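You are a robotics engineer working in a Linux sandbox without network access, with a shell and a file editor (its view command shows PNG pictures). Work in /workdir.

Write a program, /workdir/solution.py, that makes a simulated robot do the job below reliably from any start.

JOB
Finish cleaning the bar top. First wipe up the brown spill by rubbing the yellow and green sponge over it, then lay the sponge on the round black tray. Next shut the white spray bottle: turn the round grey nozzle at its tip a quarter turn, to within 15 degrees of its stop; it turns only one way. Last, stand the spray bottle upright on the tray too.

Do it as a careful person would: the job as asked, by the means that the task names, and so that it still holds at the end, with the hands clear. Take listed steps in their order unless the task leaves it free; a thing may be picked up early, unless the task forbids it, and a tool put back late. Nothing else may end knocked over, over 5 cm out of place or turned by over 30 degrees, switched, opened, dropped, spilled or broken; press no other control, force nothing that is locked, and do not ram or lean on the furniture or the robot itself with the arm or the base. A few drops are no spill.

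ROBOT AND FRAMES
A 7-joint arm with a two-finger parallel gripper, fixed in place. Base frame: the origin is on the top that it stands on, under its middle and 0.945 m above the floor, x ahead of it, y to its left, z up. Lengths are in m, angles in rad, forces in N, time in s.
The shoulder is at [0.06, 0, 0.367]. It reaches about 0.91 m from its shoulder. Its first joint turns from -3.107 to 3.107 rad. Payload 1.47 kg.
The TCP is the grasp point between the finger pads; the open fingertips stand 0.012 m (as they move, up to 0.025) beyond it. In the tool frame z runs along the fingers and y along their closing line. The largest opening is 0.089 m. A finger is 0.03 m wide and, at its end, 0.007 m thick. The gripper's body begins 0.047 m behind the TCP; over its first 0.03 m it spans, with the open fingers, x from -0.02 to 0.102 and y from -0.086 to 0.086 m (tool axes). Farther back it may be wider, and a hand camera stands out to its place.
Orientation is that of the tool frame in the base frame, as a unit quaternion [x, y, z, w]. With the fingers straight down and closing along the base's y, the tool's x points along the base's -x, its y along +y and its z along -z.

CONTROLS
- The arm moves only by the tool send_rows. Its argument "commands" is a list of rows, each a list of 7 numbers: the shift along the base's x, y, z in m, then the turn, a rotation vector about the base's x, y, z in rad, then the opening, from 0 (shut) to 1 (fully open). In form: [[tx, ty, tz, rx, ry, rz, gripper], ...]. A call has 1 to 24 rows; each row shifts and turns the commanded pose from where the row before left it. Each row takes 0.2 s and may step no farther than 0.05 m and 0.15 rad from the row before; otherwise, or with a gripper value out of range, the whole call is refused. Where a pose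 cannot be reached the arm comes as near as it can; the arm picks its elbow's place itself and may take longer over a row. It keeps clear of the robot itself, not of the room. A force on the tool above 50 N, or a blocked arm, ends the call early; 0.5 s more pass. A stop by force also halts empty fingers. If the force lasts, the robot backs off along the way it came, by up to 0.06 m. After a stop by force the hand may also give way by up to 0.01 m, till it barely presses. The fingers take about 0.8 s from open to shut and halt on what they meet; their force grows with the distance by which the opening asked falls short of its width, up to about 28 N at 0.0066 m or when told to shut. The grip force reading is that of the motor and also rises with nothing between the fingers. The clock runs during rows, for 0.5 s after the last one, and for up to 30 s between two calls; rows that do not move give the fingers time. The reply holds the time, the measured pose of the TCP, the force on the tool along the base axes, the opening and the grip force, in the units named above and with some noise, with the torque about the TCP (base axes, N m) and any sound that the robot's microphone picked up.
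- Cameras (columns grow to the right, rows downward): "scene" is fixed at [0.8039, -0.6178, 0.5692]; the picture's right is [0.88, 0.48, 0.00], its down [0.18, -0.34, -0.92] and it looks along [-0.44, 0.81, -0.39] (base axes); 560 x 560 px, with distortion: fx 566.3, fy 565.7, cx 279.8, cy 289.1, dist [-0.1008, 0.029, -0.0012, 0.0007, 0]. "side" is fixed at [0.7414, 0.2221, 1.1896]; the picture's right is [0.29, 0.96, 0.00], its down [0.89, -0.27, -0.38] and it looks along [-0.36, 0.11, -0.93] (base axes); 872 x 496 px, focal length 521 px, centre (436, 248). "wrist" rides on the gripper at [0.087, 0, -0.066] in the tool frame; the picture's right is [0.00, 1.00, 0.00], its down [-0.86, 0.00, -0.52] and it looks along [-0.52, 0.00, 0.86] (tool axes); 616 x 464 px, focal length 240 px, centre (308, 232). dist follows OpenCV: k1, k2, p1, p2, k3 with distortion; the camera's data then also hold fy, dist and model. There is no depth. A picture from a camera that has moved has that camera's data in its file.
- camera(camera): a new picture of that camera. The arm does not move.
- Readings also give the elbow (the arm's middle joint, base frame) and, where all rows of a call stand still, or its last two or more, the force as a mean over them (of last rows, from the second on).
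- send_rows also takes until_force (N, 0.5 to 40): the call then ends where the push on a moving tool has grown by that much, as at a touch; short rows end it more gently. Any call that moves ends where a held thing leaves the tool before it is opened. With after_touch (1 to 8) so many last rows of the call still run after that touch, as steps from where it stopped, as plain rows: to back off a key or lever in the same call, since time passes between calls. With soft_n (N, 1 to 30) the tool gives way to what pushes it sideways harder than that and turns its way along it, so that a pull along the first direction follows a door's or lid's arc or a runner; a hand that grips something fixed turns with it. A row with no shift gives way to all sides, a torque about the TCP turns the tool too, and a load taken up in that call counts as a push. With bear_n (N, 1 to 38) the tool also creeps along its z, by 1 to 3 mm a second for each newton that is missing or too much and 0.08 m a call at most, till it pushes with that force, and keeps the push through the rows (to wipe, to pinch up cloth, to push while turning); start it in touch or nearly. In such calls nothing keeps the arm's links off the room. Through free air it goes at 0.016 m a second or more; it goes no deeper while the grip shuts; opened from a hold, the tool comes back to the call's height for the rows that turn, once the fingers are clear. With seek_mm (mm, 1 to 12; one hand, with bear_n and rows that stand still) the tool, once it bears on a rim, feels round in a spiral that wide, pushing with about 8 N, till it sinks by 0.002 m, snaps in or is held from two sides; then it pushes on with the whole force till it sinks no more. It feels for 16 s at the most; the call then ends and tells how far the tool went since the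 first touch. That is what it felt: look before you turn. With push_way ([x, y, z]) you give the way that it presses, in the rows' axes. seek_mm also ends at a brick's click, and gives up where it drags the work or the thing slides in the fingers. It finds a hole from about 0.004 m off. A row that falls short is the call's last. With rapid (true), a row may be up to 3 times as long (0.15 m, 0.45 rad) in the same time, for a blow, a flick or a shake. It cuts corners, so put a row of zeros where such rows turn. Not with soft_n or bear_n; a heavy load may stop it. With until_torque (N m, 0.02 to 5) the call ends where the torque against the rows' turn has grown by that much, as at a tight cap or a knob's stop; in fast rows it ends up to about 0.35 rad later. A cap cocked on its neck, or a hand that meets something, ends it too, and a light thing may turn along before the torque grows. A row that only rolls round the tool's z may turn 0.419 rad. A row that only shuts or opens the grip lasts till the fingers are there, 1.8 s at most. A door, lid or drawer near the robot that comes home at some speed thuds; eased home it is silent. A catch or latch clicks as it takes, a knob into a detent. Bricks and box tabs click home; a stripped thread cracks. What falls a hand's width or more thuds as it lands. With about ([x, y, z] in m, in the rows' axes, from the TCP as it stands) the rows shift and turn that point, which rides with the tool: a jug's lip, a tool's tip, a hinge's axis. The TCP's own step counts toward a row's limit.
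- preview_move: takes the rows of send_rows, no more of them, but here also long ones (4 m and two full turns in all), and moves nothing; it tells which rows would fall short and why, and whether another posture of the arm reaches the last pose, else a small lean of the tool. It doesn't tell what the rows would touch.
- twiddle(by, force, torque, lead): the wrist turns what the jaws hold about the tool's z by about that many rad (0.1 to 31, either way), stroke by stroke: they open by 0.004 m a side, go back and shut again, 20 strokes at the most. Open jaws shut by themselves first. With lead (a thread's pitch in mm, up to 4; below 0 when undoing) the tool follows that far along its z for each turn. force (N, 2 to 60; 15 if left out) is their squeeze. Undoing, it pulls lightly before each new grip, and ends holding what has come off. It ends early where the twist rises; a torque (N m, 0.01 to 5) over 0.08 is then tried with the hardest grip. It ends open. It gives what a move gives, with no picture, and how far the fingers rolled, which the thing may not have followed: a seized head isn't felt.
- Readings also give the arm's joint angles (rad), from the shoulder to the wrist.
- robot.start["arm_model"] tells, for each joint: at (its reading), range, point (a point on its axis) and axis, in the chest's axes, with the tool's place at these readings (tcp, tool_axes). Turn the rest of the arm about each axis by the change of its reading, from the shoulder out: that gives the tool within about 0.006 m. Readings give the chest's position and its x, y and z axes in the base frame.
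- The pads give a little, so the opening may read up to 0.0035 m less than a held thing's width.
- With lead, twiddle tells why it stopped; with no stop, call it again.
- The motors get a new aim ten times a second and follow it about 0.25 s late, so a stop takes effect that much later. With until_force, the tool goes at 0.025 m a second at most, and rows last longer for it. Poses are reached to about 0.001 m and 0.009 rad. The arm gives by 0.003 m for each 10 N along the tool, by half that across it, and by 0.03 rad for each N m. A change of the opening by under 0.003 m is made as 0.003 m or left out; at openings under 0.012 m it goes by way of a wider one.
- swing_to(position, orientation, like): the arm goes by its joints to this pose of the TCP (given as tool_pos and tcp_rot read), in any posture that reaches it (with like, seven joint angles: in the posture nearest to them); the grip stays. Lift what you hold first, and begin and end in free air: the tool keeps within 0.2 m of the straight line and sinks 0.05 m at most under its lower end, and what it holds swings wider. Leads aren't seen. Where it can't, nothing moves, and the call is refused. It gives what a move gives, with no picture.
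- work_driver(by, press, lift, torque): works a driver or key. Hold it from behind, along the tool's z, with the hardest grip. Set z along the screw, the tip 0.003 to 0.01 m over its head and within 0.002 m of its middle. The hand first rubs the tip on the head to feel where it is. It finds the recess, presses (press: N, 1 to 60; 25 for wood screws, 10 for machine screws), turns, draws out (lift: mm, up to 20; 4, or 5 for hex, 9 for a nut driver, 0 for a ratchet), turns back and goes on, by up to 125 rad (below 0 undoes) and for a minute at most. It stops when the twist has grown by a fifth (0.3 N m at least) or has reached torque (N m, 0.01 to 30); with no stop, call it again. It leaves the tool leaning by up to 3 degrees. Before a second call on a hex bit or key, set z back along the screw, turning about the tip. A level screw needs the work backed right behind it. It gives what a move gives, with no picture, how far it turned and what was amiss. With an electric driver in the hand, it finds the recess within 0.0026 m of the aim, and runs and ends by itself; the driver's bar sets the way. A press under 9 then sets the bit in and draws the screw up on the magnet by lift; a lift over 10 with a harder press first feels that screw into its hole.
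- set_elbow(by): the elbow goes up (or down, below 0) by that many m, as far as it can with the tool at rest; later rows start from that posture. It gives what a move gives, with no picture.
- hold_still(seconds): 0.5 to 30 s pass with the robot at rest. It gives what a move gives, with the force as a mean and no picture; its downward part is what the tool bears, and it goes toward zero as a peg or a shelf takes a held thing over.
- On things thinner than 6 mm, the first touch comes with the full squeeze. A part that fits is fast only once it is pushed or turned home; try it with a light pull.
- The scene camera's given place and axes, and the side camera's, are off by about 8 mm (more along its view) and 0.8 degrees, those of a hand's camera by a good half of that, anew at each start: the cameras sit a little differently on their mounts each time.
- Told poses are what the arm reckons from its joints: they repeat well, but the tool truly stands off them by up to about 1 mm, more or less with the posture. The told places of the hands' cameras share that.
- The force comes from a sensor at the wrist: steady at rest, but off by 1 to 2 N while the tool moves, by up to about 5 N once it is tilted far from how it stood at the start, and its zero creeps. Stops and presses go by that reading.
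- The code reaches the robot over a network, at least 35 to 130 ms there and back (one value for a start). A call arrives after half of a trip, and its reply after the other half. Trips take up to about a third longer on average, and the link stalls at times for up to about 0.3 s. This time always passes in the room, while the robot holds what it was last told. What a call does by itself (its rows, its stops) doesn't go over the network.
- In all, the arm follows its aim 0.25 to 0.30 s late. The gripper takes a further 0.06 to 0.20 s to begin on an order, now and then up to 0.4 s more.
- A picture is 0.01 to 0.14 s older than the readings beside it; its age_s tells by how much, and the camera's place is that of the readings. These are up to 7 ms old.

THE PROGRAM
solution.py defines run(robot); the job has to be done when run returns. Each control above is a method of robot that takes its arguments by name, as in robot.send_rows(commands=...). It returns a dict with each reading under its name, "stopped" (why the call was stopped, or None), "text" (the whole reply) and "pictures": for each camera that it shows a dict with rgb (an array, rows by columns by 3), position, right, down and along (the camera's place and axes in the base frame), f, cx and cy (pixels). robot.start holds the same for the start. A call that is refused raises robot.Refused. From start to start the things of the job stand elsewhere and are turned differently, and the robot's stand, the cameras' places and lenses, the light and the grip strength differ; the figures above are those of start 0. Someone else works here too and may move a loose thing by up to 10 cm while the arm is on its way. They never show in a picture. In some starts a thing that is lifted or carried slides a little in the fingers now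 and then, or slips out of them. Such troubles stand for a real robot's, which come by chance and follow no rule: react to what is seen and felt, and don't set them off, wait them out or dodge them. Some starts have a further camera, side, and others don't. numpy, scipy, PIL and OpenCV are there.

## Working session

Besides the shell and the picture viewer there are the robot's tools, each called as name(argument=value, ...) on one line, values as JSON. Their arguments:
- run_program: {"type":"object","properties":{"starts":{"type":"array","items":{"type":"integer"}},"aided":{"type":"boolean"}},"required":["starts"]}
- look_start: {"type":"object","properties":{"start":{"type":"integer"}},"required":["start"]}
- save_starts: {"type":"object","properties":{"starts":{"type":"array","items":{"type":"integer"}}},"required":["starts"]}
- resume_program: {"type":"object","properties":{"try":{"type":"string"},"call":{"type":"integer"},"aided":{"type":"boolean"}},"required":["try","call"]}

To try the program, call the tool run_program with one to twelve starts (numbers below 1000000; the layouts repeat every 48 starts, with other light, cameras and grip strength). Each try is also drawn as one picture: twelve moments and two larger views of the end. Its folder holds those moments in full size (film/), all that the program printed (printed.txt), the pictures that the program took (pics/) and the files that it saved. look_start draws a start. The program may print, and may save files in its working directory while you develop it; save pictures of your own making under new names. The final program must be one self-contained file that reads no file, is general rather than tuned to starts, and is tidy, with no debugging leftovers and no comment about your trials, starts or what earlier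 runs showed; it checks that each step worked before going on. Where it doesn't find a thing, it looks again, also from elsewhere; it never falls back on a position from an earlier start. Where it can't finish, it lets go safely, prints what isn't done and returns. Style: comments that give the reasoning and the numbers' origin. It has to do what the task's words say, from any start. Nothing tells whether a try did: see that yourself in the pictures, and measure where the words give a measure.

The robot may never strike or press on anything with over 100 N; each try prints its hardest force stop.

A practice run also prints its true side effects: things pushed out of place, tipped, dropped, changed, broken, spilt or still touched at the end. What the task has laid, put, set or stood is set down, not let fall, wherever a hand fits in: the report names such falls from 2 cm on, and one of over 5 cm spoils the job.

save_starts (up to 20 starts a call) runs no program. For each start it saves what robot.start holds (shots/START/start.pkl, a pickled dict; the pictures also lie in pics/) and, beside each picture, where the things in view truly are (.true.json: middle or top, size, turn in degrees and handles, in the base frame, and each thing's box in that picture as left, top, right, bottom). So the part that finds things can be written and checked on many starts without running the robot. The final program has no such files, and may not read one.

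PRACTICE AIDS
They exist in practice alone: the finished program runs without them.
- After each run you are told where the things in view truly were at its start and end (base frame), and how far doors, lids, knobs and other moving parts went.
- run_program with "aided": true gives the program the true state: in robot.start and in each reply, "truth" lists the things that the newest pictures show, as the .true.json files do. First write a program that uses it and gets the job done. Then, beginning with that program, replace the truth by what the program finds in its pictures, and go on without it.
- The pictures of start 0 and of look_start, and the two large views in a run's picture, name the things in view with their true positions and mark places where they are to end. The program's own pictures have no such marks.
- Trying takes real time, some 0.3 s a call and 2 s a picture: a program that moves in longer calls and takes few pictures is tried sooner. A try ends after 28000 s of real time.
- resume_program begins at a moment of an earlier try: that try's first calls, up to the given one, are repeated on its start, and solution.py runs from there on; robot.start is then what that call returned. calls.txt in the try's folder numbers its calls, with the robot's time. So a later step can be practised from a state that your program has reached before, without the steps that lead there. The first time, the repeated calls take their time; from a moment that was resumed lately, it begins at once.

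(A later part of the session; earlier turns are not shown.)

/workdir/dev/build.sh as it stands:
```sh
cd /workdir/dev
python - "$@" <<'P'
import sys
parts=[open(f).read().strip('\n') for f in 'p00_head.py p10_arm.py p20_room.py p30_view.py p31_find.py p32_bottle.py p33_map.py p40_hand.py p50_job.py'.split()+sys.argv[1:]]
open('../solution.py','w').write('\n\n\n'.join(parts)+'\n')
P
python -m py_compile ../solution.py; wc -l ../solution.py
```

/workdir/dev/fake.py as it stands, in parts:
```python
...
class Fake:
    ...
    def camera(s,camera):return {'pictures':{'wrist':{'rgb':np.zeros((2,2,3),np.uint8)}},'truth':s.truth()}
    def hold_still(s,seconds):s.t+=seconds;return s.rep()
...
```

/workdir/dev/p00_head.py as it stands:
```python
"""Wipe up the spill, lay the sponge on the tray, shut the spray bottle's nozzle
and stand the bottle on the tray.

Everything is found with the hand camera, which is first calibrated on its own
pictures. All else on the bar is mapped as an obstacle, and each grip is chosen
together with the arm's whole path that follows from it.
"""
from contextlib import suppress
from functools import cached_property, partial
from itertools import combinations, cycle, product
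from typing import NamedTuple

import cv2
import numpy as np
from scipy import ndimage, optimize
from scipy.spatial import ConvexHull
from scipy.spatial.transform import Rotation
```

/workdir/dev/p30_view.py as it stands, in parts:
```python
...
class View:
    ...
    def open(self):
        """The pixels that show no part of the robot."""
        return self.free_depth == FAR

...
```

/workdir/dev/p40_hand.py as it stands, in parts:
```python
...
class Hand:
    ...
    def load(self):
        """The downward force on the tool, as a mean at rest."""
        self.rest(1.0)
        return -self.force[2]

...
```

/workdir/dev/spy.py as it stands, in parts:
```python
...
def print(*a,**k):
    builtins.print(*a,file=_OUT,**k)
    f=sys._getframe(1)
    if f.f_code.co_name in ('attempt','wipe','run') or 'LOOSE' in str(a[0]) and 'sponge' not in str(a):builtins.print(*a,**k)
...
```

View /workdir/runs/033_start475775/film.png

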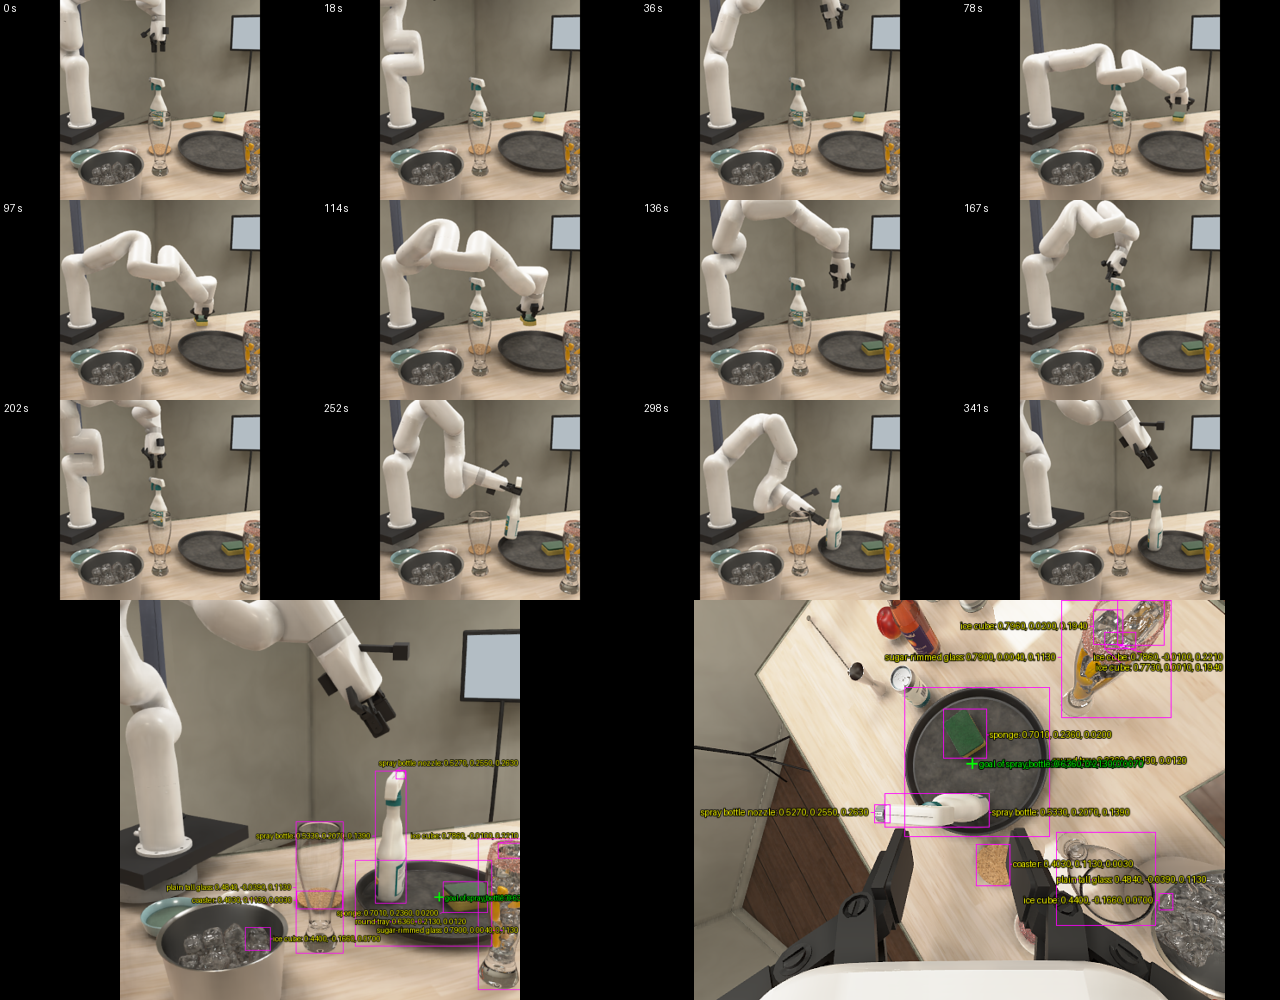

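```bash
cd /workdir; tail -62 runs/033_start475775/calls.txt | tr '\n' ';'; ls runs/033_start475775/pics | tail -20; ls runs/033_start475775/film; cat runs/033_start475775/printed.txt
```

```text
159 250.5 s camera;160 252.2 s send_rows;161 254.4 s send_rows;162 256.0 s hold_still;163 260.0 s send_rows;164 261.6 s hold_still;165 263.6 s send_rows;166 264.6 s hold_still;167 264.7 s camera;168 266.9 s send_rows;169 268.2 s send_rows;170 269.2 s hold_still;171 269.2 s camera;172 270.6 s send_rows;173 272.2 s send_rows;174 273.2 s hold_still;175 273.3 s camera;176 274.4 s send_rows;177 275.2 s send_rows;178 277.2 s send_rows;179 278.8 s hold_still;180 280.8 s send_rows;181 281.6 s send_rows;182 283.4 s send_rows;183 284.9 s hold_still;184 286.7 s send_rows;185 288.7 s send_rows;186 290.1 s swing_to;187 291.3 s swing_to;188 292.6 s swing_to;189 294.4 s swing_to;190 296.1 s swing_to;191 297.7 s swing_to;192 298.9 s swing_to;193 299.8 s swing_to;194 300.7 s swing_to;195 301.6 s swing_to;196 302.5 s swing_to;197 303.4 s swing_to;198 304.3 s swing_to;199 305.2 s swing_to;200 306.2 s swing_to;201 307.8 s swing_to;202 308.8 s hold_still;203 308.9 s camera;204 310.9 s swing_to;205 312.6 s swing_to;206 314.2 s swing_to;207 315.3 s hold_still;208 315.3 s camera;209 318.5 s swing_to;210 319.6 s hold_still;211 319.6 s camera;212 321.7 s swing_to;213 322.8 s hold_still;214 322.8 s camera;215 336.2 s swing_to;216 337.3 s hold_still;217 337.3 s camera;218 339.9 s swing_to;219 341.0 s hold_still;220 341.0 s camera;187_wrist.json
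187_wrist.png
196_wrist.json
196_wrist.png
201_wrist.json
201_wrist.png
205_wrist.json
205_wrist.png
235_wrist.json
235_wrist.png
241_wrist.json
241_wrist.png
244_wrist.json
244_wrist.png
247_wrist.json
247_wrist.png
251_wrist.json
251_wrist.png
254_wrist.json
254_wrist.png
00_0s.png
01_18s.png
02_36s.png
03_78s.png
04_97s.png
05_114s.png
06_136s.png
07_167s.png
08_202s.png
09_252s.png
10_298s.png
11_341s.png
inspect: the hand has met something on its way
inspect: the hand has met something on its way
The spill is wiped up, the nozzle is shut, and sponge and bottle are on the tray.
```

```bash
cd /workdir/dev; sh build.sh spy.py
```

```text
2223 ../solution.py
```

run_program(starts=[475775], aided=true)

```text
start 475775: the program ran to its end; ended at 402 s after 266 calls; force stops 0; side effects: none; picture: runs/034_start475775/film.png
truly, at the start (base frame, m): sponge middle [0.544, 0.622, 0.016]; round tray middle [0.636, 0.212, 0.012], turned -135.0 degrees; spray bottle nozzle middle [0.213, 0.373, 0.259], turned to 90.0 degrees (shut 0.0, open 90.0); spray bottle middle [0.261, 0.363, 0.135], turned -11.0 degrees; spray bottle trigger middle [0.225, 0.37, 0.225], turned to -0.0 degrees (shut 0.0, open 20.0)
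truly, at the end (base frame, m): sponge middle [0.704, 0.18, 0.02]; round tray middle [0.636, 0.212, 0.012], turned -135.0 degrees; spray bottle nozzle middle [0.601, 0.333, 0.263], turned to 0.0 degrees (shut 0.0, open 90.0); spray bottle middle [0.596, 0.284, 0.139], turned -96.0 degrees; spray bottle trigger middle [0.6, 0.32, 0.229], turned to -0.0 degrees (shut 0.0, open 20.0); scored flap middle [0.786, 0.363, 0.095], turned to 0.0 degrees (shut 0.0, open 80.0); ring pull middle [0.795, 0.383, 0.097], turned to -0.0 degrees (shut 0.0, open 85.0); twist-off cap middle [0.912, 0.368, 0.226], turned -105.0 degrees; ice cube middle [0.796, 0.02, 0.194], turned -137.0 degrees; ice cube middle [0.773, 0.001, 0.194], turned -141.0 degrees; ice cube middle [0.786, -0.01, 0.221], turned -128.0 degrees; lemon-lime soda can middle [0.792, 0.375, 0.05], turned -115.0 degrees; ice cube middle [0.801, -0.013, 0.195], turned -141.0 degrees
truly, parts that move: spray bottle nozzle turns from 0 (shut) to 90 (open) degrees: 90 at the start, -0 to 90 on the way, 0 at the end; spray bottle trigger turns from 0 (shut) to 20 (open) degrees: -0 at the start, -0 to -0 on the way, -0 at the end; ring pull turns from 0 (shut) to 85 (open) degrees: -0 at the start, -0 to -0 on the way, -0 at the end; scored flap turns from 0 (shut) to 80 (open) degrees: 0 at the start, 0 to 0 on the way, 0 at the end
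The spill is wiped up, the nozzle is shut, and sponge and bottle are on the tray.
END rss 442 peak 479
```

```bash
cd /workdir; cat > solution.py <<'E'
import numpy as np
def run(robot):
    s=robot.start
    def show(s):
        print({k:s.get(k) for k in ('t','tool_pos','tcp_rot','ft_force','wrist_torque','joint angles','stopped','finger_gap')})
    show(s)
    show(robot.hold_still(seconds=1.0))
    r=robot.camera(camera='scene')
    print([ (t['name'],t['centre'],t.get('yaw'),t.get('tilt')) for t in r.get('truth',[]) if t['name'] in('spray bottle','round tray','coaster','plain tall glass')])
E
```

```text
(no output)
```

resume_program(try="033_start475775", call=185, aided=true)

```text
start 475775: the program ran to its end; ended at 290 s after 2 calls; force stops 0; side effects: none; picture: runs/035_start475775/film.png
truly, at the start (base frame, m): sponge middle [0.544, 0.622, 0.016]; round tray middle [0.636, 0.212, 0.012], turned -135.0 degrees; spray bottle nozzle middle [0.213, 0.373, 0.259], turned to 90.0 degrees (shut 0.0, open 90.0); spray bottle middle [0.261, 0.363, 0.135], turned -11.0 degrees; spray bottle trigger middle [0.225, 0.37, 0.225], turned to -0.0 degrees (shut 0.0, open 20.0)
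truly, at the end (base frame, m): sponge middle [0.701, 0.235, 0.02]; round tray middle [0.636, 0.212, 0.012], turned -135.0 degrees; spray bottle nozzle middle [0.513, 0.284, 0.263], turned to 0.0 degrees (shut 0.0, open 90.0); spray bottle middle [0.519, 0.235, 0.139], turned -83.0 degrees; spray bottle trigger middle [0.515, 0.272, 0.229], turned to -0.0 degrees (shut 0.0, open 20.0); coaster middle [0.403, 0.113, 0.003], turned -127.0 degrees; plain tall glass middle [0.484, -0.039, 0.113], turned -135.0 degrees; scored flap middle [0.786, 0.363, 0.095], turned to 0.0 degrees (shut 0.0, open 80.0); sugar dish middle [0.293, -0.011, 0.014], turned -135.0 degrees; ice cube middle [0.773, 0.001, 0.194], turned -141.0 degrees; ice cube middle [0.796, 0.02, 0.194], turned -137.0 degrees; ring pull middle [0.795, 0.383, 0.097], turned to -0.0 degrees (shut 0.0, open 85.0); ice cube middle [0.786, -0.01, 0.221], turned -128.0 degrees; lemon-lime soda can middle [0.792, 0.375, 0.05], turned -115.0 degrees; sugar-rimmed glass middle [0.79, 0.004, 0.113], turned -135.0 degrees; ice cube middle [0.44, -0.166, 0.07], turned -102.0 degrees
truly, parts that move: spray bottle nozzle turns from 0 (shut) to 90 (open) degrees: 90 at the start, -0 to 90 on the way, 0 at the end; spray bottle trigger turns from 0 (shut) to 20 (open) degrees: -0 at the start, -0 to -0 on the way, -0 at the end; ring pull turns from 0 (shut) to 85 (open) degrees: -0 at the start, -0 to -0 on the way, -0 at the end; scored flap turns from 0 (shut) to 80 (open) degrees: 0 at the start, 0 to 0 on the way, 0 at the end
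{'t': 288.7, 'tool_pos': [0.4865, 0.2138, 0.2077], 'tcp_rot': [0.813, 0.101, 0.569, -0.073], 'ft_force': [0.1, 1.3, -1.9], 'wrist_torque': [0.01, -0.28, -0.19], 'joint angles': [0.623, 0.637, 0.056, 2.69, 0.407, -1.403, 0.049], 'stopped': None, 'finger_gap': 0.058}
{'t': 290.2, 'tool_pos': [0.4864, 0.2139, 0.2076], 'tcp_rot': [0.813, 0.101, 0.569, -0.073], 'ft_force': [0.2, 1.8, -2.0], 'wrist_torque': [-0.01, -0.28, -0.25], 'joint angles': [0.623, 0.637, 0.058, 2.69, 0.408, -1.405, 0.049], 'stopped': None, 'finger_gap': 0.058}
[('round tray', [0.636, 0.212, 0.012], -135.0, 0), ('spray bottle', [0.519, 0.235, 0.139], -83.0, 0), ('coaster', [0.403, 0.113, 0.003], -127.0, 0), ('plain tall glass', [0.484, -0.039, 0.113], -135.0, 0)]
```

resume_program(try="033_start475775", call=187, aided=true)

```text
start 475775: the program ran to its end; ended at 293 s after 2 calls; force stops 0; side effects: spray is still touched; picture: runs/036_start475775/film.png
truly, at the start (base frame, m): sponge middle [0.544, 0.622, 0.016]; round tray middle [0.636, 0.212, 0.012], turned -135.0 degrees; spray bottle nozzle middle [0.213, 0.373, 0.259], turned to 90.0 degrees (shut 0.0, open 90.0); spray bottle middle [0.261, 0.363, 0.135], turned -11.0 degrees; spray bottle trigger middle [0.225, 0.37, 0.225], turned to -0.0 degrees (shut 0.0, open 20.0)
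truly, at the end (base frame, m): sponge middle [0.701, 0.235, 0.02]; round tray middle [0.636, 0.213, 0.012], turned -135.0 degrees; spray bottle nozzle middle [0.513, 0.296, 0.263], turned to 0.0 degrees (shut 0.0, open 90.0); spray bottle middle [0.516, 0.247, 0.139], turned -83.0 degrees; spray bottle trigger middle [0.514, 0.283, 0.23], turned to -0.0 degrees (shut 0.0, open 20.0); coaster middle [0.403, 0.113, 0.003], turned -127.0 degrees; plain tall glass middle [0.484, -0.039, 0.113], turned -135.0 degrees; scored flap middle [0.786, 0.363, 0.095], turned to 0.0 degrees (shut 0.0, open 80.0); sugar dish middle [0.293, -0.011, 0.014], turned -135.0 degrees; ice cube middle [0.773, 0.001, 0.194], turned -141.0 degrees; ice cube middle [0.796, 0.02, 0.194], turned -137.0 degrees; ring pull middle [0.795, 0.383, 0.097], turned to -0.0 degrees (shut 0.0, open 85.0); ice cube middle [0.786, -0.01, 0.221], turned -128.0 degrees; lemon-lime soda can middle [0.792, 0.375, 0.05], turned -115.0 degrees; sugar-rimmed glass middle [0.79, 0.004, 0.113], turned -135.0 degrees; ice cube middle [0.44, -0.166, 0.07], turned -102.0 degrees
truly, parts that move: spray bottle nozzle turns from 0 (shut) to 90 (open) degrees: 90 at the start, 0 to 90 on the way, 0 at the end; spray bottle trigger turns from 0 (shut) to 20 (open) degrees: -0 at the start, -0 to -0 on the way, -0 at the end; scored flap turns from 0 (shut) to 80 (open) degrees: 0 at the start, 0 to 0 on the way, 0 at the end; ring pull turns from 0 (shut) to 85 (open) degrees: -0 at the start, -0 to -0 on the way, -0 at the end
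{'t': 291.3, 'tool_pos': [0.4864, 0.2138, 0.2073], 'tcp_rot': [0.811, 0.103, 0.571, -0.074], 'ft_force': [-0.8, 2.0, -1.5], 'wrist_torque': [0.01, -0.29, -0.18], 'joint angles': [0.625, 0.644, 0.052, 2.688, 0.405, -1.414, 0.051], 'stopped': None, 'finger_gap': 0.0583}
{'t': 292.9, 'tool_pos': [0.4862, 0.2137, 0.2068], 'tcp_rot': [0.812, 0.102, 0.57, -0.073], 'ft_force': [-0.7, 2.0, -1.7], 'wrist_torque': [-0.01, -0.28, -0.21], 'joint angles': [0.625, 0.644, 0.052, 2.688, 0.405, -1.412, 0.051], 'stopped': None, 'finger_gap': 0.058}
[('round tray', [0.636, 0.213, 0.012], -135.0, 0), ('spray bottle', [0.516, 0.247, 0.139], -83.0, 1), ('coaster', [0.403, 0.113, 0.003], -127.0, 0), ('plain tall glass', [0.484, -0.039, 0.113], -135.0, 0)]
```

resume_program(try="033_start475775", call=190, aided=true)

```text
start 475775: the program ran to its end; ended at 298 s after 2 calls; force stops 0; side effects: none; picture: runs/037_start475775/film.png
truly, at the start (base frame, m): sponge middle [0.544, 0.622, 0.016]; round tray middle [0.636, 0.212, 0.012], turned -135.0 degrees; spray bottle nozzle middle [0.213, 0.373, 0.259], turned to 90.0 degrees (shut 0.0, open 90.0); spray bottle middle [0.261, 0.363, 0.135], turned -11.0 degrees; spray bottle trigger middle [0.225, 0.37, 0.225], turned to -0.0 degrees (shut 0.0, open 20.0)
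truly, at the end (base frame, m): sponge middle [0.701, 0.236, 0.02]; round tray middle [0.636, 0.213, 0.012], turned -135.0 degrees; spray bottle nozzle middle [0.522, 0.261, 0.263], turned to 0.0 degrees (shut 0.0, open 90.0); spray bottle middle [0.525, 0.212, 0.139], turned -87.0 degrees; spray bottle trigger middle [0.523, 0.248, 0.229], turned to -0.0 degrees (shut 0.0, open 20.0); coaster middle [0.403, 0.113, 0.003], turned -127.0 degrees; plain tall glass middle [0.484, -0.039, 0.113], turned -135.0 degrees; scored flap middle [0.786, 0.363, 0.095], turned to 0.0 degrees (shut 0.0, open 80.0); ring pull middle [0.795, 0.383, 0.097], turned to -0.0 degrees (shut 0.0, open 85.0); sugar dish middle [0.293, -0.011, 0.014], turned -135.0 degrees; lemon-lime soda can middle [0.792, 0.375, 0.05], turned -115.0 degrees; ice cube middle [0.773, 0.001, 0.194], turned -141.0 degrees; ice cube middle [0.796, 0.02, 0.194], turned -137.0 degrees; ice cube middle [0.786, -0.01, 0.221], turned -128.0 degrees; sugar-rimmed glass middle [0.79, 0.004, 0.113], turned -135.0 degrees; ice cube middle [0.44, -0.166, 0.07], turned -102.0 degrees
truly, parts that move: spray bottle nozzle turns from 0 (shut) to 90 (open) degrees: 90 at the start, 0 to 90 on the way, 0 at the end; spray bottle trigger turns from 0 (shut) to 20 (open) degrees: -0 at the start, -0 to -0 on the way, -0 at the end; scored flap turns from 0 (shut) to 80 (open) degrees: 0 at the start, 0 to 0 on the way, 0 at the end; ring pull turns from 0 (shut) to 85 (open) degrees: -0 at the start, -0 to -0 on the way, -0 at the end
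{'t': 296.1, 'tool_pos': [0.4714, 0.2494, 0.2037], 'tcp_rot': [0.8, 0.16, 0.574, -0.067], 'ft_force': [0.3, 1.6, -1.8], 'wrist_torque': [0.02, -0.26, -0.21], 'joint angles': [0.665, 0.672, 0.106, 2.656, 0.436, -1.428, -0.063], 'stopped': None, 'finger_gap': 0.058}
{'t': 297.6, 'tool_pos': [0.4707, 0.2498, 0.2029], 'tcp_rot': [0.801, 0.16, 0.574, -0.067], 'ft_force': [0.1, 1.5, -2.0], 'wrist_torque': [0.02, -0.28, -0.2], 'joint angles': [0.667, 0.674, 0.106, 2.656, 0.438, -1.428, -0.063], 'stopped': None, 'finger_gap': 0.058}
[('round tray', [0.636, 0.213, 0.012], -135.0, 0), ('spray bottle', [0.525, 0.212, 0.139], -87.0, 0), ('coaster', [0.403, 0.113, 0.003], -127.0, 0), ('plain tall glass', [0.484, -0.039, 0.113], -135.0, 0)]
```

```bash
cd /workdir; ls runs/033_start475775/pics | grep png | tail -16 | tr '\n' ' '; sed -n 135,165p runs/033_start475775/calls.txt | tr '\n' ';'; python - <<'E'
from PIL import Image
import glob,json
d='runs/033_start475775/pics/'
fs=sorted(glob.glob(d+'*_wrist.png'))[-12:-6]
W=Image.new('RGB',(616*3,464*2))
for i,f in enumerate(fs):
    W.paste(Image.open(f),(616*(i%3),464*(i//3)));j=json.load(open(f[:-3]+'json'));print(f,j['position'])
W.resize((1386,696)).save('dev/rel.png')
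E
```

```text
145_wrist.png 150_wrist.png 161_wrist.png 176_wrist.png 180_wrist.png 184_wrist.png 187_wrist.png 196_wrist.png 201_wrist.png 205_wrist.png 235_wrist.png 241_wrist.png 244_wrist.png 247_wrist.png 251_wrist.png 254_wrist.png 135 222.6 s camera;136 224.2 s hold_still;137 226.8 s send_rows;138 227.7 s send_rows;139 228.9 s send_rows;140 229.9 s send_rows;141 231.3 s send_rows;142 232.7 s send_rows;143 234.1 s send_rows;144 235.6 s send_rows;145 237.0 s send_rows;146 238.4 s send_rows;147 239.5 s hold_still;148 239.5 s camera;149 240.8 s send_rows;150 242.2 s send_rows;151 243.3 s hold_still;152 243.3 s camera;153 245.2 s send_rows;154 246.6 s send_rows;155 247.7 s hold_still;156 247.7 s camera;157 249.4 s send_rows;158 250.5 s hold_still;159 250.5 s camera;160 252.2 s send_rows;161 254.4 s send_rows;162 256.0 s hold_still;163 260.0 s send_rows;164 261.6 s hold_still;165 263.6 s send_rows;runs/033_start475775/pics/180_wrist.png [0.3849, 0.2633, 0.3602]
runs/033_start475775/pics/184_wrist.png [0.415, 0.2519, 0.3696]
runs/033_start475775/pics/187_wrist.png [0.4489, 0.2411, 0.3601]
runs/033_start475775/pics/196_wrist.png [0.517, 0.2229, 0.3253]
runs/033_start475775/pics/201_wrist.png [0.5172, 0.2213, 0.3035]
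runs/033_start475775/pics/205_wrist.png [0.5167, 0.2218, 0.2957]
```

View /workdir/dev/rel.png

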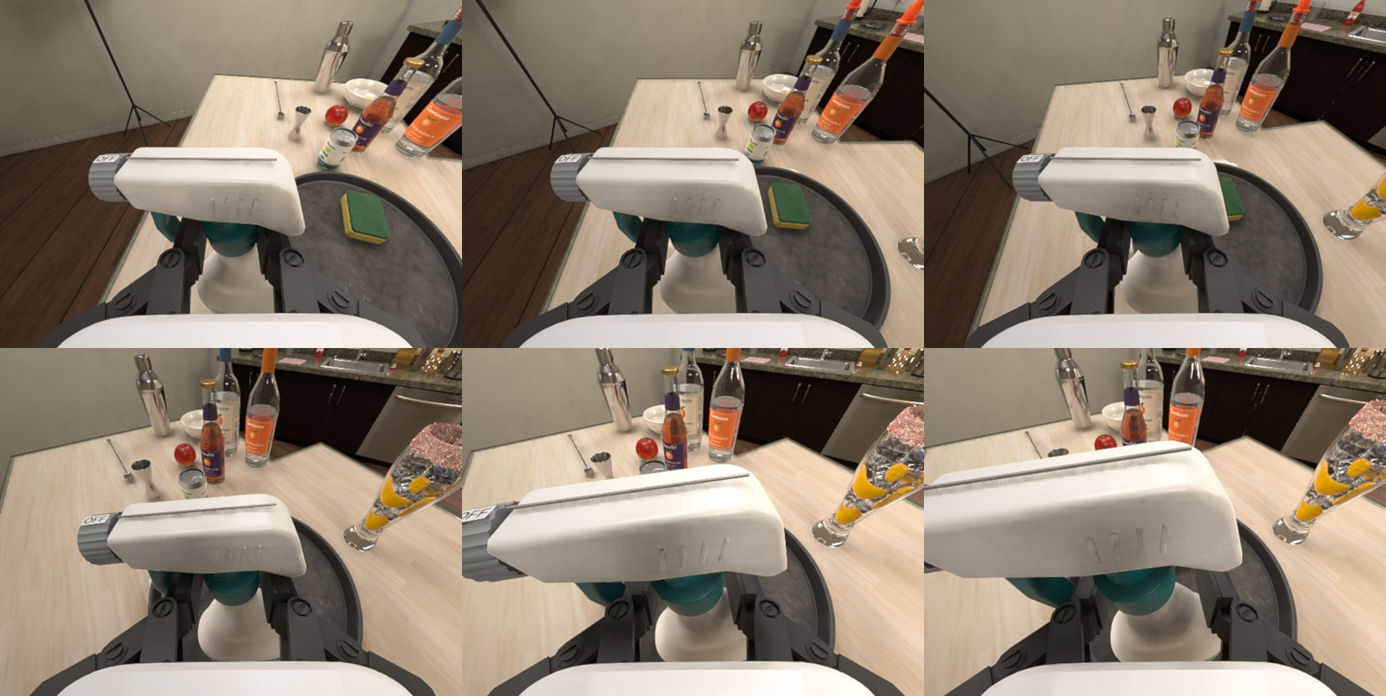

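```bash
cd /workdir; cat > solution.py <<'E'
import numpy as np
def run(robot):
    s=robot.start
    print([s.get(k) for k in ('t','tool_pos','tcp_rot','ft_force','wrist_torque','stopped','finger_gap','gripper_force')])
    r=robot.camera(camera='scene')
    print([ (t['name'][13:],t['centre'],t.get('yaw'),t.get('tilt')) for t in r.get('truth',[]) if 'spray bottle' in t['name']])
E
```

```text
(no output)
```

resume_program(try="033_start475775", call=164, aided=true)

```text
start 475775: the program ran to its end; ended at 262 s after 1 calls; force stops 0; side effects: spray is still touched; picture: runs/038_start475775/film.png
truly, at the start (base frame, m): sponge middle [0.544, 0.622, 0.016]; round tray middle [0.636, 0.212, 0.012], turned -135.0 degrees; spray bottle nozzle middle [0.213, 0.373, 0.259], turned to 90.0 degrees (shut 0.0, open 90.0); spray bottle middle [0.261, 0.363, 0.135], turned -11.0 degrees; spray bottle trigger middle [0.225, 0.37, 0.225], turned to -0.0 degrees (shut 0.0, open 20.0)
truly, at the end (base frame, m): sponge middle [0.702, 0.235, 0.02]; round tray middle [0.636, 0.212, 0.012], turned -135.0 degrees; spray bottle nozzle middle [0.554, 0.29, 0.258], turned to 0.0 degrees (shut 0.0, open 90.0); spray bottle middle [0.549, 0.221, 0.143], turned -81.0 degrees; spray bottle trigger middle [0.552, 0.272, 0.226], turned to -0.0 degrees (shut 0.0, open 20.0); coaster middle [0.403, 0.113, 0.003], turned -127.0 degrees; scored flap middle [0.786, 0.363, 0.095], turned to 0.0 degrees (shut 0.0, open 80.0); plain tall glass middle [0.484, -0.039, 0.113], turned -135.0 degrees; ring pull middle [0.795, 0.383, 0.097], turned to -0.0 degrees (shut 0.0, open 85.0); ice cube middle [0.773, 0.001, 0.194], turned -141.0 degrees;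 ice cube middle [0.796, 0.02, 0.194], turned -137.0 degrees; lemon-lime soda can middle [0.792, 0.375, 0.05], turned -115.0 degrees; ice cube middle [0.786, -0.01, 0.221], turned -128.0 degrees; sugar-rimmed glass middle [0.79, 0.004, 0.113], turned -135.0 degrees; twist-off cap middle [0.912, 0.368, 0.226], turned -105.0 degrees; sugar dish middle [0.293, -0.011, 0.014], turned -135.0 degrees
truly, parts that move: spray bottle nozzle turns from 0 (shut) to 90 (open) degrees: 90 at the start, -0 to 90 on the way, 0 at the end; spray bottle trigger turns from 0 (shut) to 20 (open) degrees: -0 at the start, -0 to -0 on the way, -0 at the end; ring pull turns from 0 (shut) to 85 (open) degrees: -0 at the start, -0 to -0 on the way, -0 at the end; scored flap turns from 0 (shut) to 80 (open) degrees: 0 at the start, 0 to 0 on the way, 0 at the end
[261.6, [0.5493, 0.23, 0.2225], [0.813, 0.107, 0.569, -0.067], [0.6, 1.1, -6.8], [0.0, -0.39, -0.24], None, 0.0345, 27.6]
[('nozzle', [0.554, 0.29, 0.258], None, None), ('', [0.549, 0.221, 0.143], -81.0, 11), ('trigger', [0.552, 0.272, 0.226], None, None)]
```

resume_program(try="033_start475775", call=168, aided=true)

```text
start 475775: the program ran to its end; ended at 267 s after 1 calls; force stops 0; side effects: spray is still touched; spray trigger is still touched; picture: runs/039_start475775/film.png
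truly, at the start (base frame, m): sponge middle [0.544, 0.622, 0.016]; round tray middle [0.636, 0.212, 0.012], turned -135.0 degrees; spray bottle nozzle middle [0.213, 0.373, 0.259], turned to 90.0 degrees (shut 0.0, open 90.0); spray bottle middle [0.261, 0.363, 0.135], turned -11.0 degrees; spray bottle trigger middle [0.225, 0.37, 0.225], turned to -0.0 degrees (shut 0.0, open 20.0)
truly, at the end (base frame, m): sponge middle [0.702, 0.235, 0.02]; round tray middle [0.636, 0.212, 0.012], turned -135.0 degrees; spray bottle nozzle middle [0.53, 0.285, 0.259], turned to 0.0 degrees (shut 0.0, open 90.0); spray bottle middle [0.545, 0.22, 0.143], turned -70.0 degrees; spray bottle trigger middle [0.534, 0.268, 0.227], turned to -0.0 degrees (shut 0.0, open 20.0); coaster middle [0.403, 0.113, 0.003], turned -127.0 degrees; scored flap middle [0.786, 0.363, 0.095], turned to 0.0 degrees (shut 0.0, open 80.0); plain tall glass middle [0.484, -0.039, 0.113], turned -135.0 degrees; ring pull middle [0.795, 0.383, 0.097], turned to -0.0 degrees (shut 0.0, open 85.0); ice cube middle [0.773, 0.001, 0.194], turned -141.0 degrees; lemon-lime soda can middle [0.792, 0.375, 0.05], turned -115.0 degrees; ice cube middle [0.796, 0.02, 0.194], turned -137.0 degrees; ice cube middle [0.786, -0.01, 0.221], turned -128.0 degrees; sugar-rimmed glass middle [0.79, 0.004, 0.113], turned -135.0 degrees; twist-off cap middle [0.912, 0.368, 0.226], turned -105.0 degrees; sugar dish middle [0.293, -0.011, 0.014], turned -135.0 degrees
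truly, parts that move: spray bottle nozzle turns from 0 (shut) to 90 (open) degrees: 90 at the start, 0 to 90 on the way, 0 at the end; spray bottle trigger turns from 0 (shut) to 20 (open) degrees: -0 at the start, -0 to -0 on the way, -0 at the end; scored flap turns from 0 (shut) to 80 (open) degrees: 0 at the start, 0 to 0 on the way, 0 at the end; ring pull turns from 0 (shut) to 85 (open) degrees: -0 at the start, -0 to -0 on the way, -0 at the end
[266.9, [0.5501, 0.2295, 0.2003], [0.811, 0.104, 0.571, -0.069], [0.5, 0.4, -1.8], [-0.04, -0.28, -0.23], "stopped in row 6: the force on the tool changed by as much as was asked; the commanded pose now lies on the row's line, as far along as the tool got", 0.0409, 0.4]
[('nozzle', [0.53, 0.285, 0.259], None, None), ('', [0.545, 0.22, 0.143], -70.0, 9), ('trigger', [0.534, 0.268, 0.227], None, None)]
```

resume_program(try="033_start475775", call=177, aided=true)

```text
start 475775: the program ran to its end; ended at 275 s after 1 calls; force stops 0; side effects: spray is still touched; spray trigger is still touched; picture: runs/040_start475775/film.png
truly, at the start (base frame, m): sponge middle [0.544, 0.622, 0.016]; round tray middle [0.636, 0.212, 0.012], turned -135.0 degrees; spray bottle nozzle middle [0.213, 0.373, 0.259], turned to 90.0 degrees (shut 0.0, open 90.0); spray bottle middle [0.261, 0.363, 0.135], turned -11.0 degrees; spray bottle trigger middle [0.225, 0.37, 0.225], turned to -0.0 degrees (shut 0.0, open 20.0)
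truly, at the end (base frame, m): sponge middle [0.702, 0.235, 0.02]; round tray middle [0.636, 0.212, 0.012], turned -135.0 degrees; spray bottle nozzle middle [0.53, 0.288, 0.259], turned to 0.0 degrees (shut 0.0, open 90.0); spray bottle middle [0.545, 0.222, 0.143], turned -69.0 degrees; spray bottle trigger middle [0.534, 0.271, 0.227], turned to -0.0 degrees (shut 0.0, open 20.0); coaster middle [0.403, 0.113, 0.003], turned -127.0 degrees; scored flap middle [0.786, 0.363, 0.095], turned to 0.0 degrees (shut 0.0, open 80.0); plain tall glass middle [0.484, -0.039, 0.113], turned -135.0 degrees; ring pull middle [0.795, 0.383, 0.097], turned to -0.0 degrees (shut 0.0, open 85.0); lemon-lime soda can middle [0.792, 0.375, 0.05], turned -115.0 degrees; ice cube middle [0.773, 0.001, 0.194], turned -141.0 degrees; ice cube middle [0.796, 0.02, 0.194], turned -137.0 degrees; ice cube middle [0.786, -0.01, 0.221], turned -128.0 degrees; sugar-rimmed glass middle [0.79, 0.004, 0.113], turned -135.0 degrees; twist-off cap middle [0.912, 0.368, 0.226], turned -105.0 degrees; sugar dish middle [0.293, -0.011, 0.014], turned -135.0 degrees
truly, parts that move: spray bottle nozzle turns from 0 (shut) to 90 (open) degrees: 90 at the start, 0 to 90 on the way, 0 at the end; spray bottle trigger turns from 0 (shut) to 20 (open) degrees: -0 at the start, -0 to -0 on the way, -0 at the end; scored flap turns from 0 (shut) to 80 (open) degrees: 0 at the start, 0 to 0 on the way, 0 at the end; ring pull turns from 0 (shut) to 85 (open) degrees: -0 at the start, -0 to -0 on the way, -0 at the end
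[275.2, [0.5493, 0.23, 0.1868], [0.813, 0.105, 0.568, -0.073], [1.1, -0.5, 1.5], [-0.14, -0.3, -0.21], None, 0.0583, 1.3]
[('nozzle', [0.53, 0.288, 0.259], None, None), ('', [0.545, 0.222, 0.143], -69.0, 9), ('trigger', [0.534, 0.271, 0.227], None, None)]
```

resume_program(try="033_start475775", call=179, aided=true)

```text
start 475775: the program ran to its end; ended at 279 s after 1 calls; force stops 0; side effects: none; picture: runs/041_start475775/film.png
truly, at the start (base frame, m): sponge middle [0.544, 0.622, 0.016]; round tray middle [0.636, 0.212, 0.012], turned -135.0 degrees; spray bottle nozzle middle [0.213, 0.373, 0.259], turned to 90.0 degrees (shut 0.0, open 90.0); spray bottle middle [0.261, 0.363, 0.135], turned -11.0 degrees; spray bottle trigger middle [0.225, 0.37, 0.225], turned to -0.0 degrees (shut 0.0, open 20.0)
truly, at the end (base frame, m): sponge middle [0.701, 0.235, 0.02]; round tray middle [0.636, 0.212, 0.012], turned -135.0 degrees; spray bottle nozzle middle [0.508, 0.28, 0.263], turned to 0.0 degrees (shut 0.0, open 90.0); spray bottle middle [0.52, 0.233, 0.139], turned -75.0 degrees; spray bottle trigger middle [0.511, 0.268, 0.229], turned to -0.0 degrees (shut 0.0, open 20.0); coaster middle [0.403, 0.113, 0.003], turned -127.0 degrees; plain tall glass middle [0.484, -0.039, 0.113], turned -135.0 degrees; scored flap middle [0.786, 0.363, 0.095], turned to 0.0 degrees (shut 0.0, open 80.0); ring pull middle [0.795, 0.383, 0.097], turned to -0.0 degrees (shut 0.0, open 85.0); ice cube middle [0.773, 0.001, 0.194], turned -141.0 degrees; ice cube middle [0.796, 0.02, 0.194], turned -137.0 degrees; lemon-lime soda can middle [0.792, 0.375, 0.05], turned -115.0 degrees; ice cube middle [0.786, -0.01, 0.221], turned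 -128.0 degrees; sugar-rimmed glass middle [0.79, 0.004, 0.113], turned -135.0 degrees; sugar dish middle [0.293, -0.011, 0.014], turned -135.0 degrees; ice cube middle [0.44, -0.166, 0.07], turned -102.0 degrees
truly, parts that move: spray bottle nozzle turns from 0 (shut) to 90 (open) degrees: 90 at the start, 0 to 90 on the way, 0 at the end; spray bottle trigger turns from 0 (shut) to 20 (open) degrees: -0 at the start, -0 to -0 on the way, -0 at the end; scored flap turns from 0 (shut) to 80 (open) degrees: 0 at the start, 0 to 0 on the way, 0 at the end; ring pull turns from 0 (shut) to 85 (open) degrees: -0 at the start, -0 to -0 on the way, -0 at the end
[278.8, [0.521, 0.2239, 0.1953], [0.814, 0.105, 0.567, -0.074], [0.3, 1.8, -1.9], [-0.01, -0.25, -0.24], None, 0.058, 0.1]
[('nozzle', [0.508, 0.28, 0.263], None, None), ('', [0.52, 0.233, 0.139], -75.0, 0), ('trigger', [0.511, 0.268, 0.229], None, None)]
```

```bash
cd /workdir; cat solution.py; ls runs | tail -3
```

```text
import numpy as np
def run(robot):
    s=robot.start
    print([s.get(k) for k in ('t','tool_pos','tcp_rot','ft_force','wrist_torque','stopped','finger_gap','gripper_force')])
    r=robot.camera(camera='scene')
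    print([ (t['name'][13:],t['centre'],t.get('yaw'),t.get('tilt')) for t in r.get('truth',[]) if 'spray bottle' in t['name']])
039_start475775
040_start475775
041_start475775
```

resume_program(try="033_start475775", call=142, aided=true)

```text
start 475775: the program ran to its end; ended at 233 s after 1 calls; force stops 0; side effects: spray is still touched; picture: runs/042_start475775/film.png
truly, at the start (base frame, m): sponge middle [0.544, 0.622, 0.016]; round tray middle [0.636, 0.212, 0.012], turned -135.0 degrees; spray bottle nozzle middle [0.213, 0.373, 0.259], turned to 90.0 degrees (shut 0.0, open 90.0); spray bottle middle [0.261, 0.363, 0.135], turned -11.0 degrees; spray bottle trigger middle [0.225, 0.37, 0.225], turned to -0.0 degrees (shut 0.0, open 20.0)
truly, at the end (base frame, m): sponge middle [0.702, 0.235, 0.02]; round tray middle [0.636, 0.212, 0.012], turned -135.0 degrees; spray bottle nozzle middle [0.213, 0.373, 0.259], turned to 0.0 degrees (shut 0.0, open 90.0); spray bottle middle [0.261, 0.363, 0.135], turned -11.0 degrees; spray bottle trigger middle [0.225, 0.37, 0.225], turned to -0.0 degrees (shut 0.0, open 20.0); coaster middle [0.403, 0.113, 0.003], turned -127.0 degrees; sugar dish middle [0.293, -0.011, 0.014], turned -135.0 degrees
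truly, parts that move: spray bottle nozzle turns from 0 (shut) to 90 (open) degrees: 90 at the start, -0 to 90 on the way, 0 at the end; spray bottle trigger turns from 0 (shut) to 20 (open) degrees: -0 at the start, -0 to -0 on the way, -0 at the end; ring pull turns from 0 (shut) to 85 (open) degrees: -0 at the start, -0 to -0 on the way, -0 at the end; scored flap turns from 0 (shut) to 80 (open) degrees: 0 at the start, 0 to 0 on the way, 0 at the end
[232.7, [0.2644, 0.3523, 0.1924], [0.557, 0.601, 0.39, -0.421], [-2.2, 1.2, 0.5], [-0.07, -0.09, -0.23], None, 0.0351, 27.6]
[('nozzle', [0.213, 0.373, 0.259], None, None), ('', [0.261, 0.363, 0.135], -11.0, 0), ('trigger', [0.225, 0.37, 0.225], None, None)]
```

resume_program(try="033_start475775", call=158, aided=true)

```text
start 475775: the program ran to its end; ended at 250 s after 1 calls; force stops 0; side effects: spray is still touched; picture: runs/043_start475775/film.png
truly, at the start (base frame, m): sponge middle [0.544, 0.622, 0.016]; round tray middle [0.636, 0.212, 0.012], turned -135.0 degrees; spray bottle nozzle middle [0.213, 0.373, 0.259], turned to 90.0 degrees (shut 0.0, open 90.0); spray bottle middle [0.261, 0.363, 0.135], turned -11.0 degrees; spray bottle trigger middle [0.225, 0.37, 0.225], turned to -0.0 degrees (shut 0.0, open 20.0)
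truly, at the end (base frame, m): sponge middle [0.702, 0.235, 0.02]; round tray middle [0.636, 0.212, 0.012], turned -135.0 degrees; spray bottle nozzle middle [0.464, 0.318, 0.296], turned to 0.0 degrees (shut 0.0, open 90.0); spray bottle middle [0.478, 0.255, 0.179], turned -68.0 degrees; spray bottle trigger middle [0.468, 0.301, 0.264], turned to -0.0 degrees (shut 0.0, open 20.0); coaster middle [0.403, 0.113, 0.003], turned -127.0 degrees; plain tall glass middle [0.484, -0.039, 0.113], turned -135.0 degrees; scored flap middle [0.786, 0.363, 0.095], turned to 0.0 degrees (shut 0.0, open 80.0); ring pull middle [0.795, 0.383, 0.097], turned to -0.0 degrees (shut 0.0, open 85.0); lemon-lime soda can middle [0.792, 0.375, 0.05], turned -115.0 degrees; ice cube middle [0.773, 0.001, 0.194], turned -141.0 degrees; ice cube middle [0.796, 0.02, 0.194], turned -137.0 degrees; sugar dish middle [0.293, -0.011, 0.014], turned -135.0 degrees; ice cube middle [0.786, -0.01, 0.221], turned -128.0 degrees; sugar-rimmed glass middle [0.79, 0.004, 0.113], turned -135.0 degrees; twist-off cap middle [0.912, 0.368, 0.226], turned -105.0 degrees
truly, parts that move: spray bottle nozzle turns from 0 (shut) to 90 (open) degrees: 90 at the start, 0 to 90 on the way, 0 at the end; spray bottle trigger turns from 0 (shut) to 20 (open) degrees: -0 at the start, -0 to -0 on the way, -0 at the end; scored flap turns from 0 (shut) to 80 (open) degrees: 0 at the start, 0 to 0 on the way, 0 at the end; ring pull turns from 0 (shut) to 85 (open) degrees: -0 at the start, -0 to -0 on the way, -0 at the end
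[249.6, [0.4765, 0.2598, 0.2563], [0.782, 0.242, 0.549, -0.17], [-0.6, 1.5, -9.5], [0.16, -0.21, -0.23], None, 0.0339, 27.6]
[('nozzle', [0.464, 0.318, 0.296], None, None), ('', [0.478, 0.255, 0.179], -68.0, 9), ('trigger', [0.468, 0.301, 0.264], None, None)]
```

resume_program(try="033_start475775", call=162, aided=true)

```text
start 475775: the program ran to its end; ended at 255 s after 1 calls; force stops 0; side effects: spray is still touched; picture: runs/044_start475775/film.png
truly, at the start (base frame, m): sponge middle [0.544, 0.622, 0.016]; round tray middle [0.636, 0.212, 0.012], turned -135.0 degrees; spray bottle nozzle middle [0.213, 0.373, 0.259], turned to 90.0 degrees (shut 0.0, open 90.0); spray bottle middle [0.261, 0.363, 0.135], turned -11.0 degrees; spray bottle trigger middle [0.225, 0.37, 0.225], turned to -0.0 degrees (shut 0.0, open 20.0)
truly, at the end (base frame, m): sponge middle [0.702, 0.235, 0.02]; round tray middle [0.636, 0.212, 0.012], turned -135.0 degrees; spray bottle nozzle middle [0.558, 0.289, 0.297], turned to 0.0 degrees (shut 0.0, open 90.0); spray bottle middle [0.549, 0.224, 0.18], turned -87.0 degrees; spray bottle trigger middle [0.555, 0.272, 0.265], turned to -0.0 degrees (shut 0.0, open 20.0); coaster middle [0.403, 0.113, 0.003], turned -127.0 degrees; scored flap middle [0.786, 0.363, 0.095], turned to 0.0 degrees (shut 0.0, open 80.0); plain tall glass middle [0.484, -0.039, 0.113], turned -135.0 degrees; ice cube middle [0.773, 0.001, 0.194], turned -141.0 degrees; ice cube middle [0.796, 0.02, 0.194], turned -137.0 degrees; ring pull middle [0.795, 0.383, 0.097], turned to -0.0 degrees (shut 0.0, open 85.0); ice cube middle [0.786, -0.01, 0.221], turned -128.0 degrees; lemon-lime soda can middle [0.792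, 0.375, 0.05], turned -115.0 degrees; sugar-rimmed glass middle [0.79, 0.004, 0.113], turned -135.0 degrees; twist-off cap middle [0.912, 0.368, 0.226], turned -105.0 degrees; peach bellini bottle middle [0.912, 0.368, 0.113], turned -105.0 degrees
truly, parts that move: spray bottle nozzle turns from 0 (shut) to 90 (open) degrees: 90 at the start, 0 to 90 on the way, 0 at the end; spray bottle trigger turns from 0 (shut) to 20 (open) degrees: -0 at the start, -0 to -0 on the way, -0 at the end; scored flap turns from 0 (shut) to 80 (open) degrees: 0 at the start, 0 to 0 on the way, 0 at the end; ring pull turns from 0 (shut) to 85 (open) degrees: -0 at the start, -0 to -0 on the way, -0 at the end
[255.1, [0.5494, 0.2299, 0.2576], [0.812, 0.104, 0.569, -0.071], [0.0, 1.9, -10.1], [0.08, -0.33, -0.27], None, 0.0339, 27.6]
[('nozzle', [0.558, 0.289, 0.297], None, None), ('', [0.549, 0.224, 0.18], -87.0, 9), ('trigger', [0.555, 0.272, 0.265], None, None)]
```

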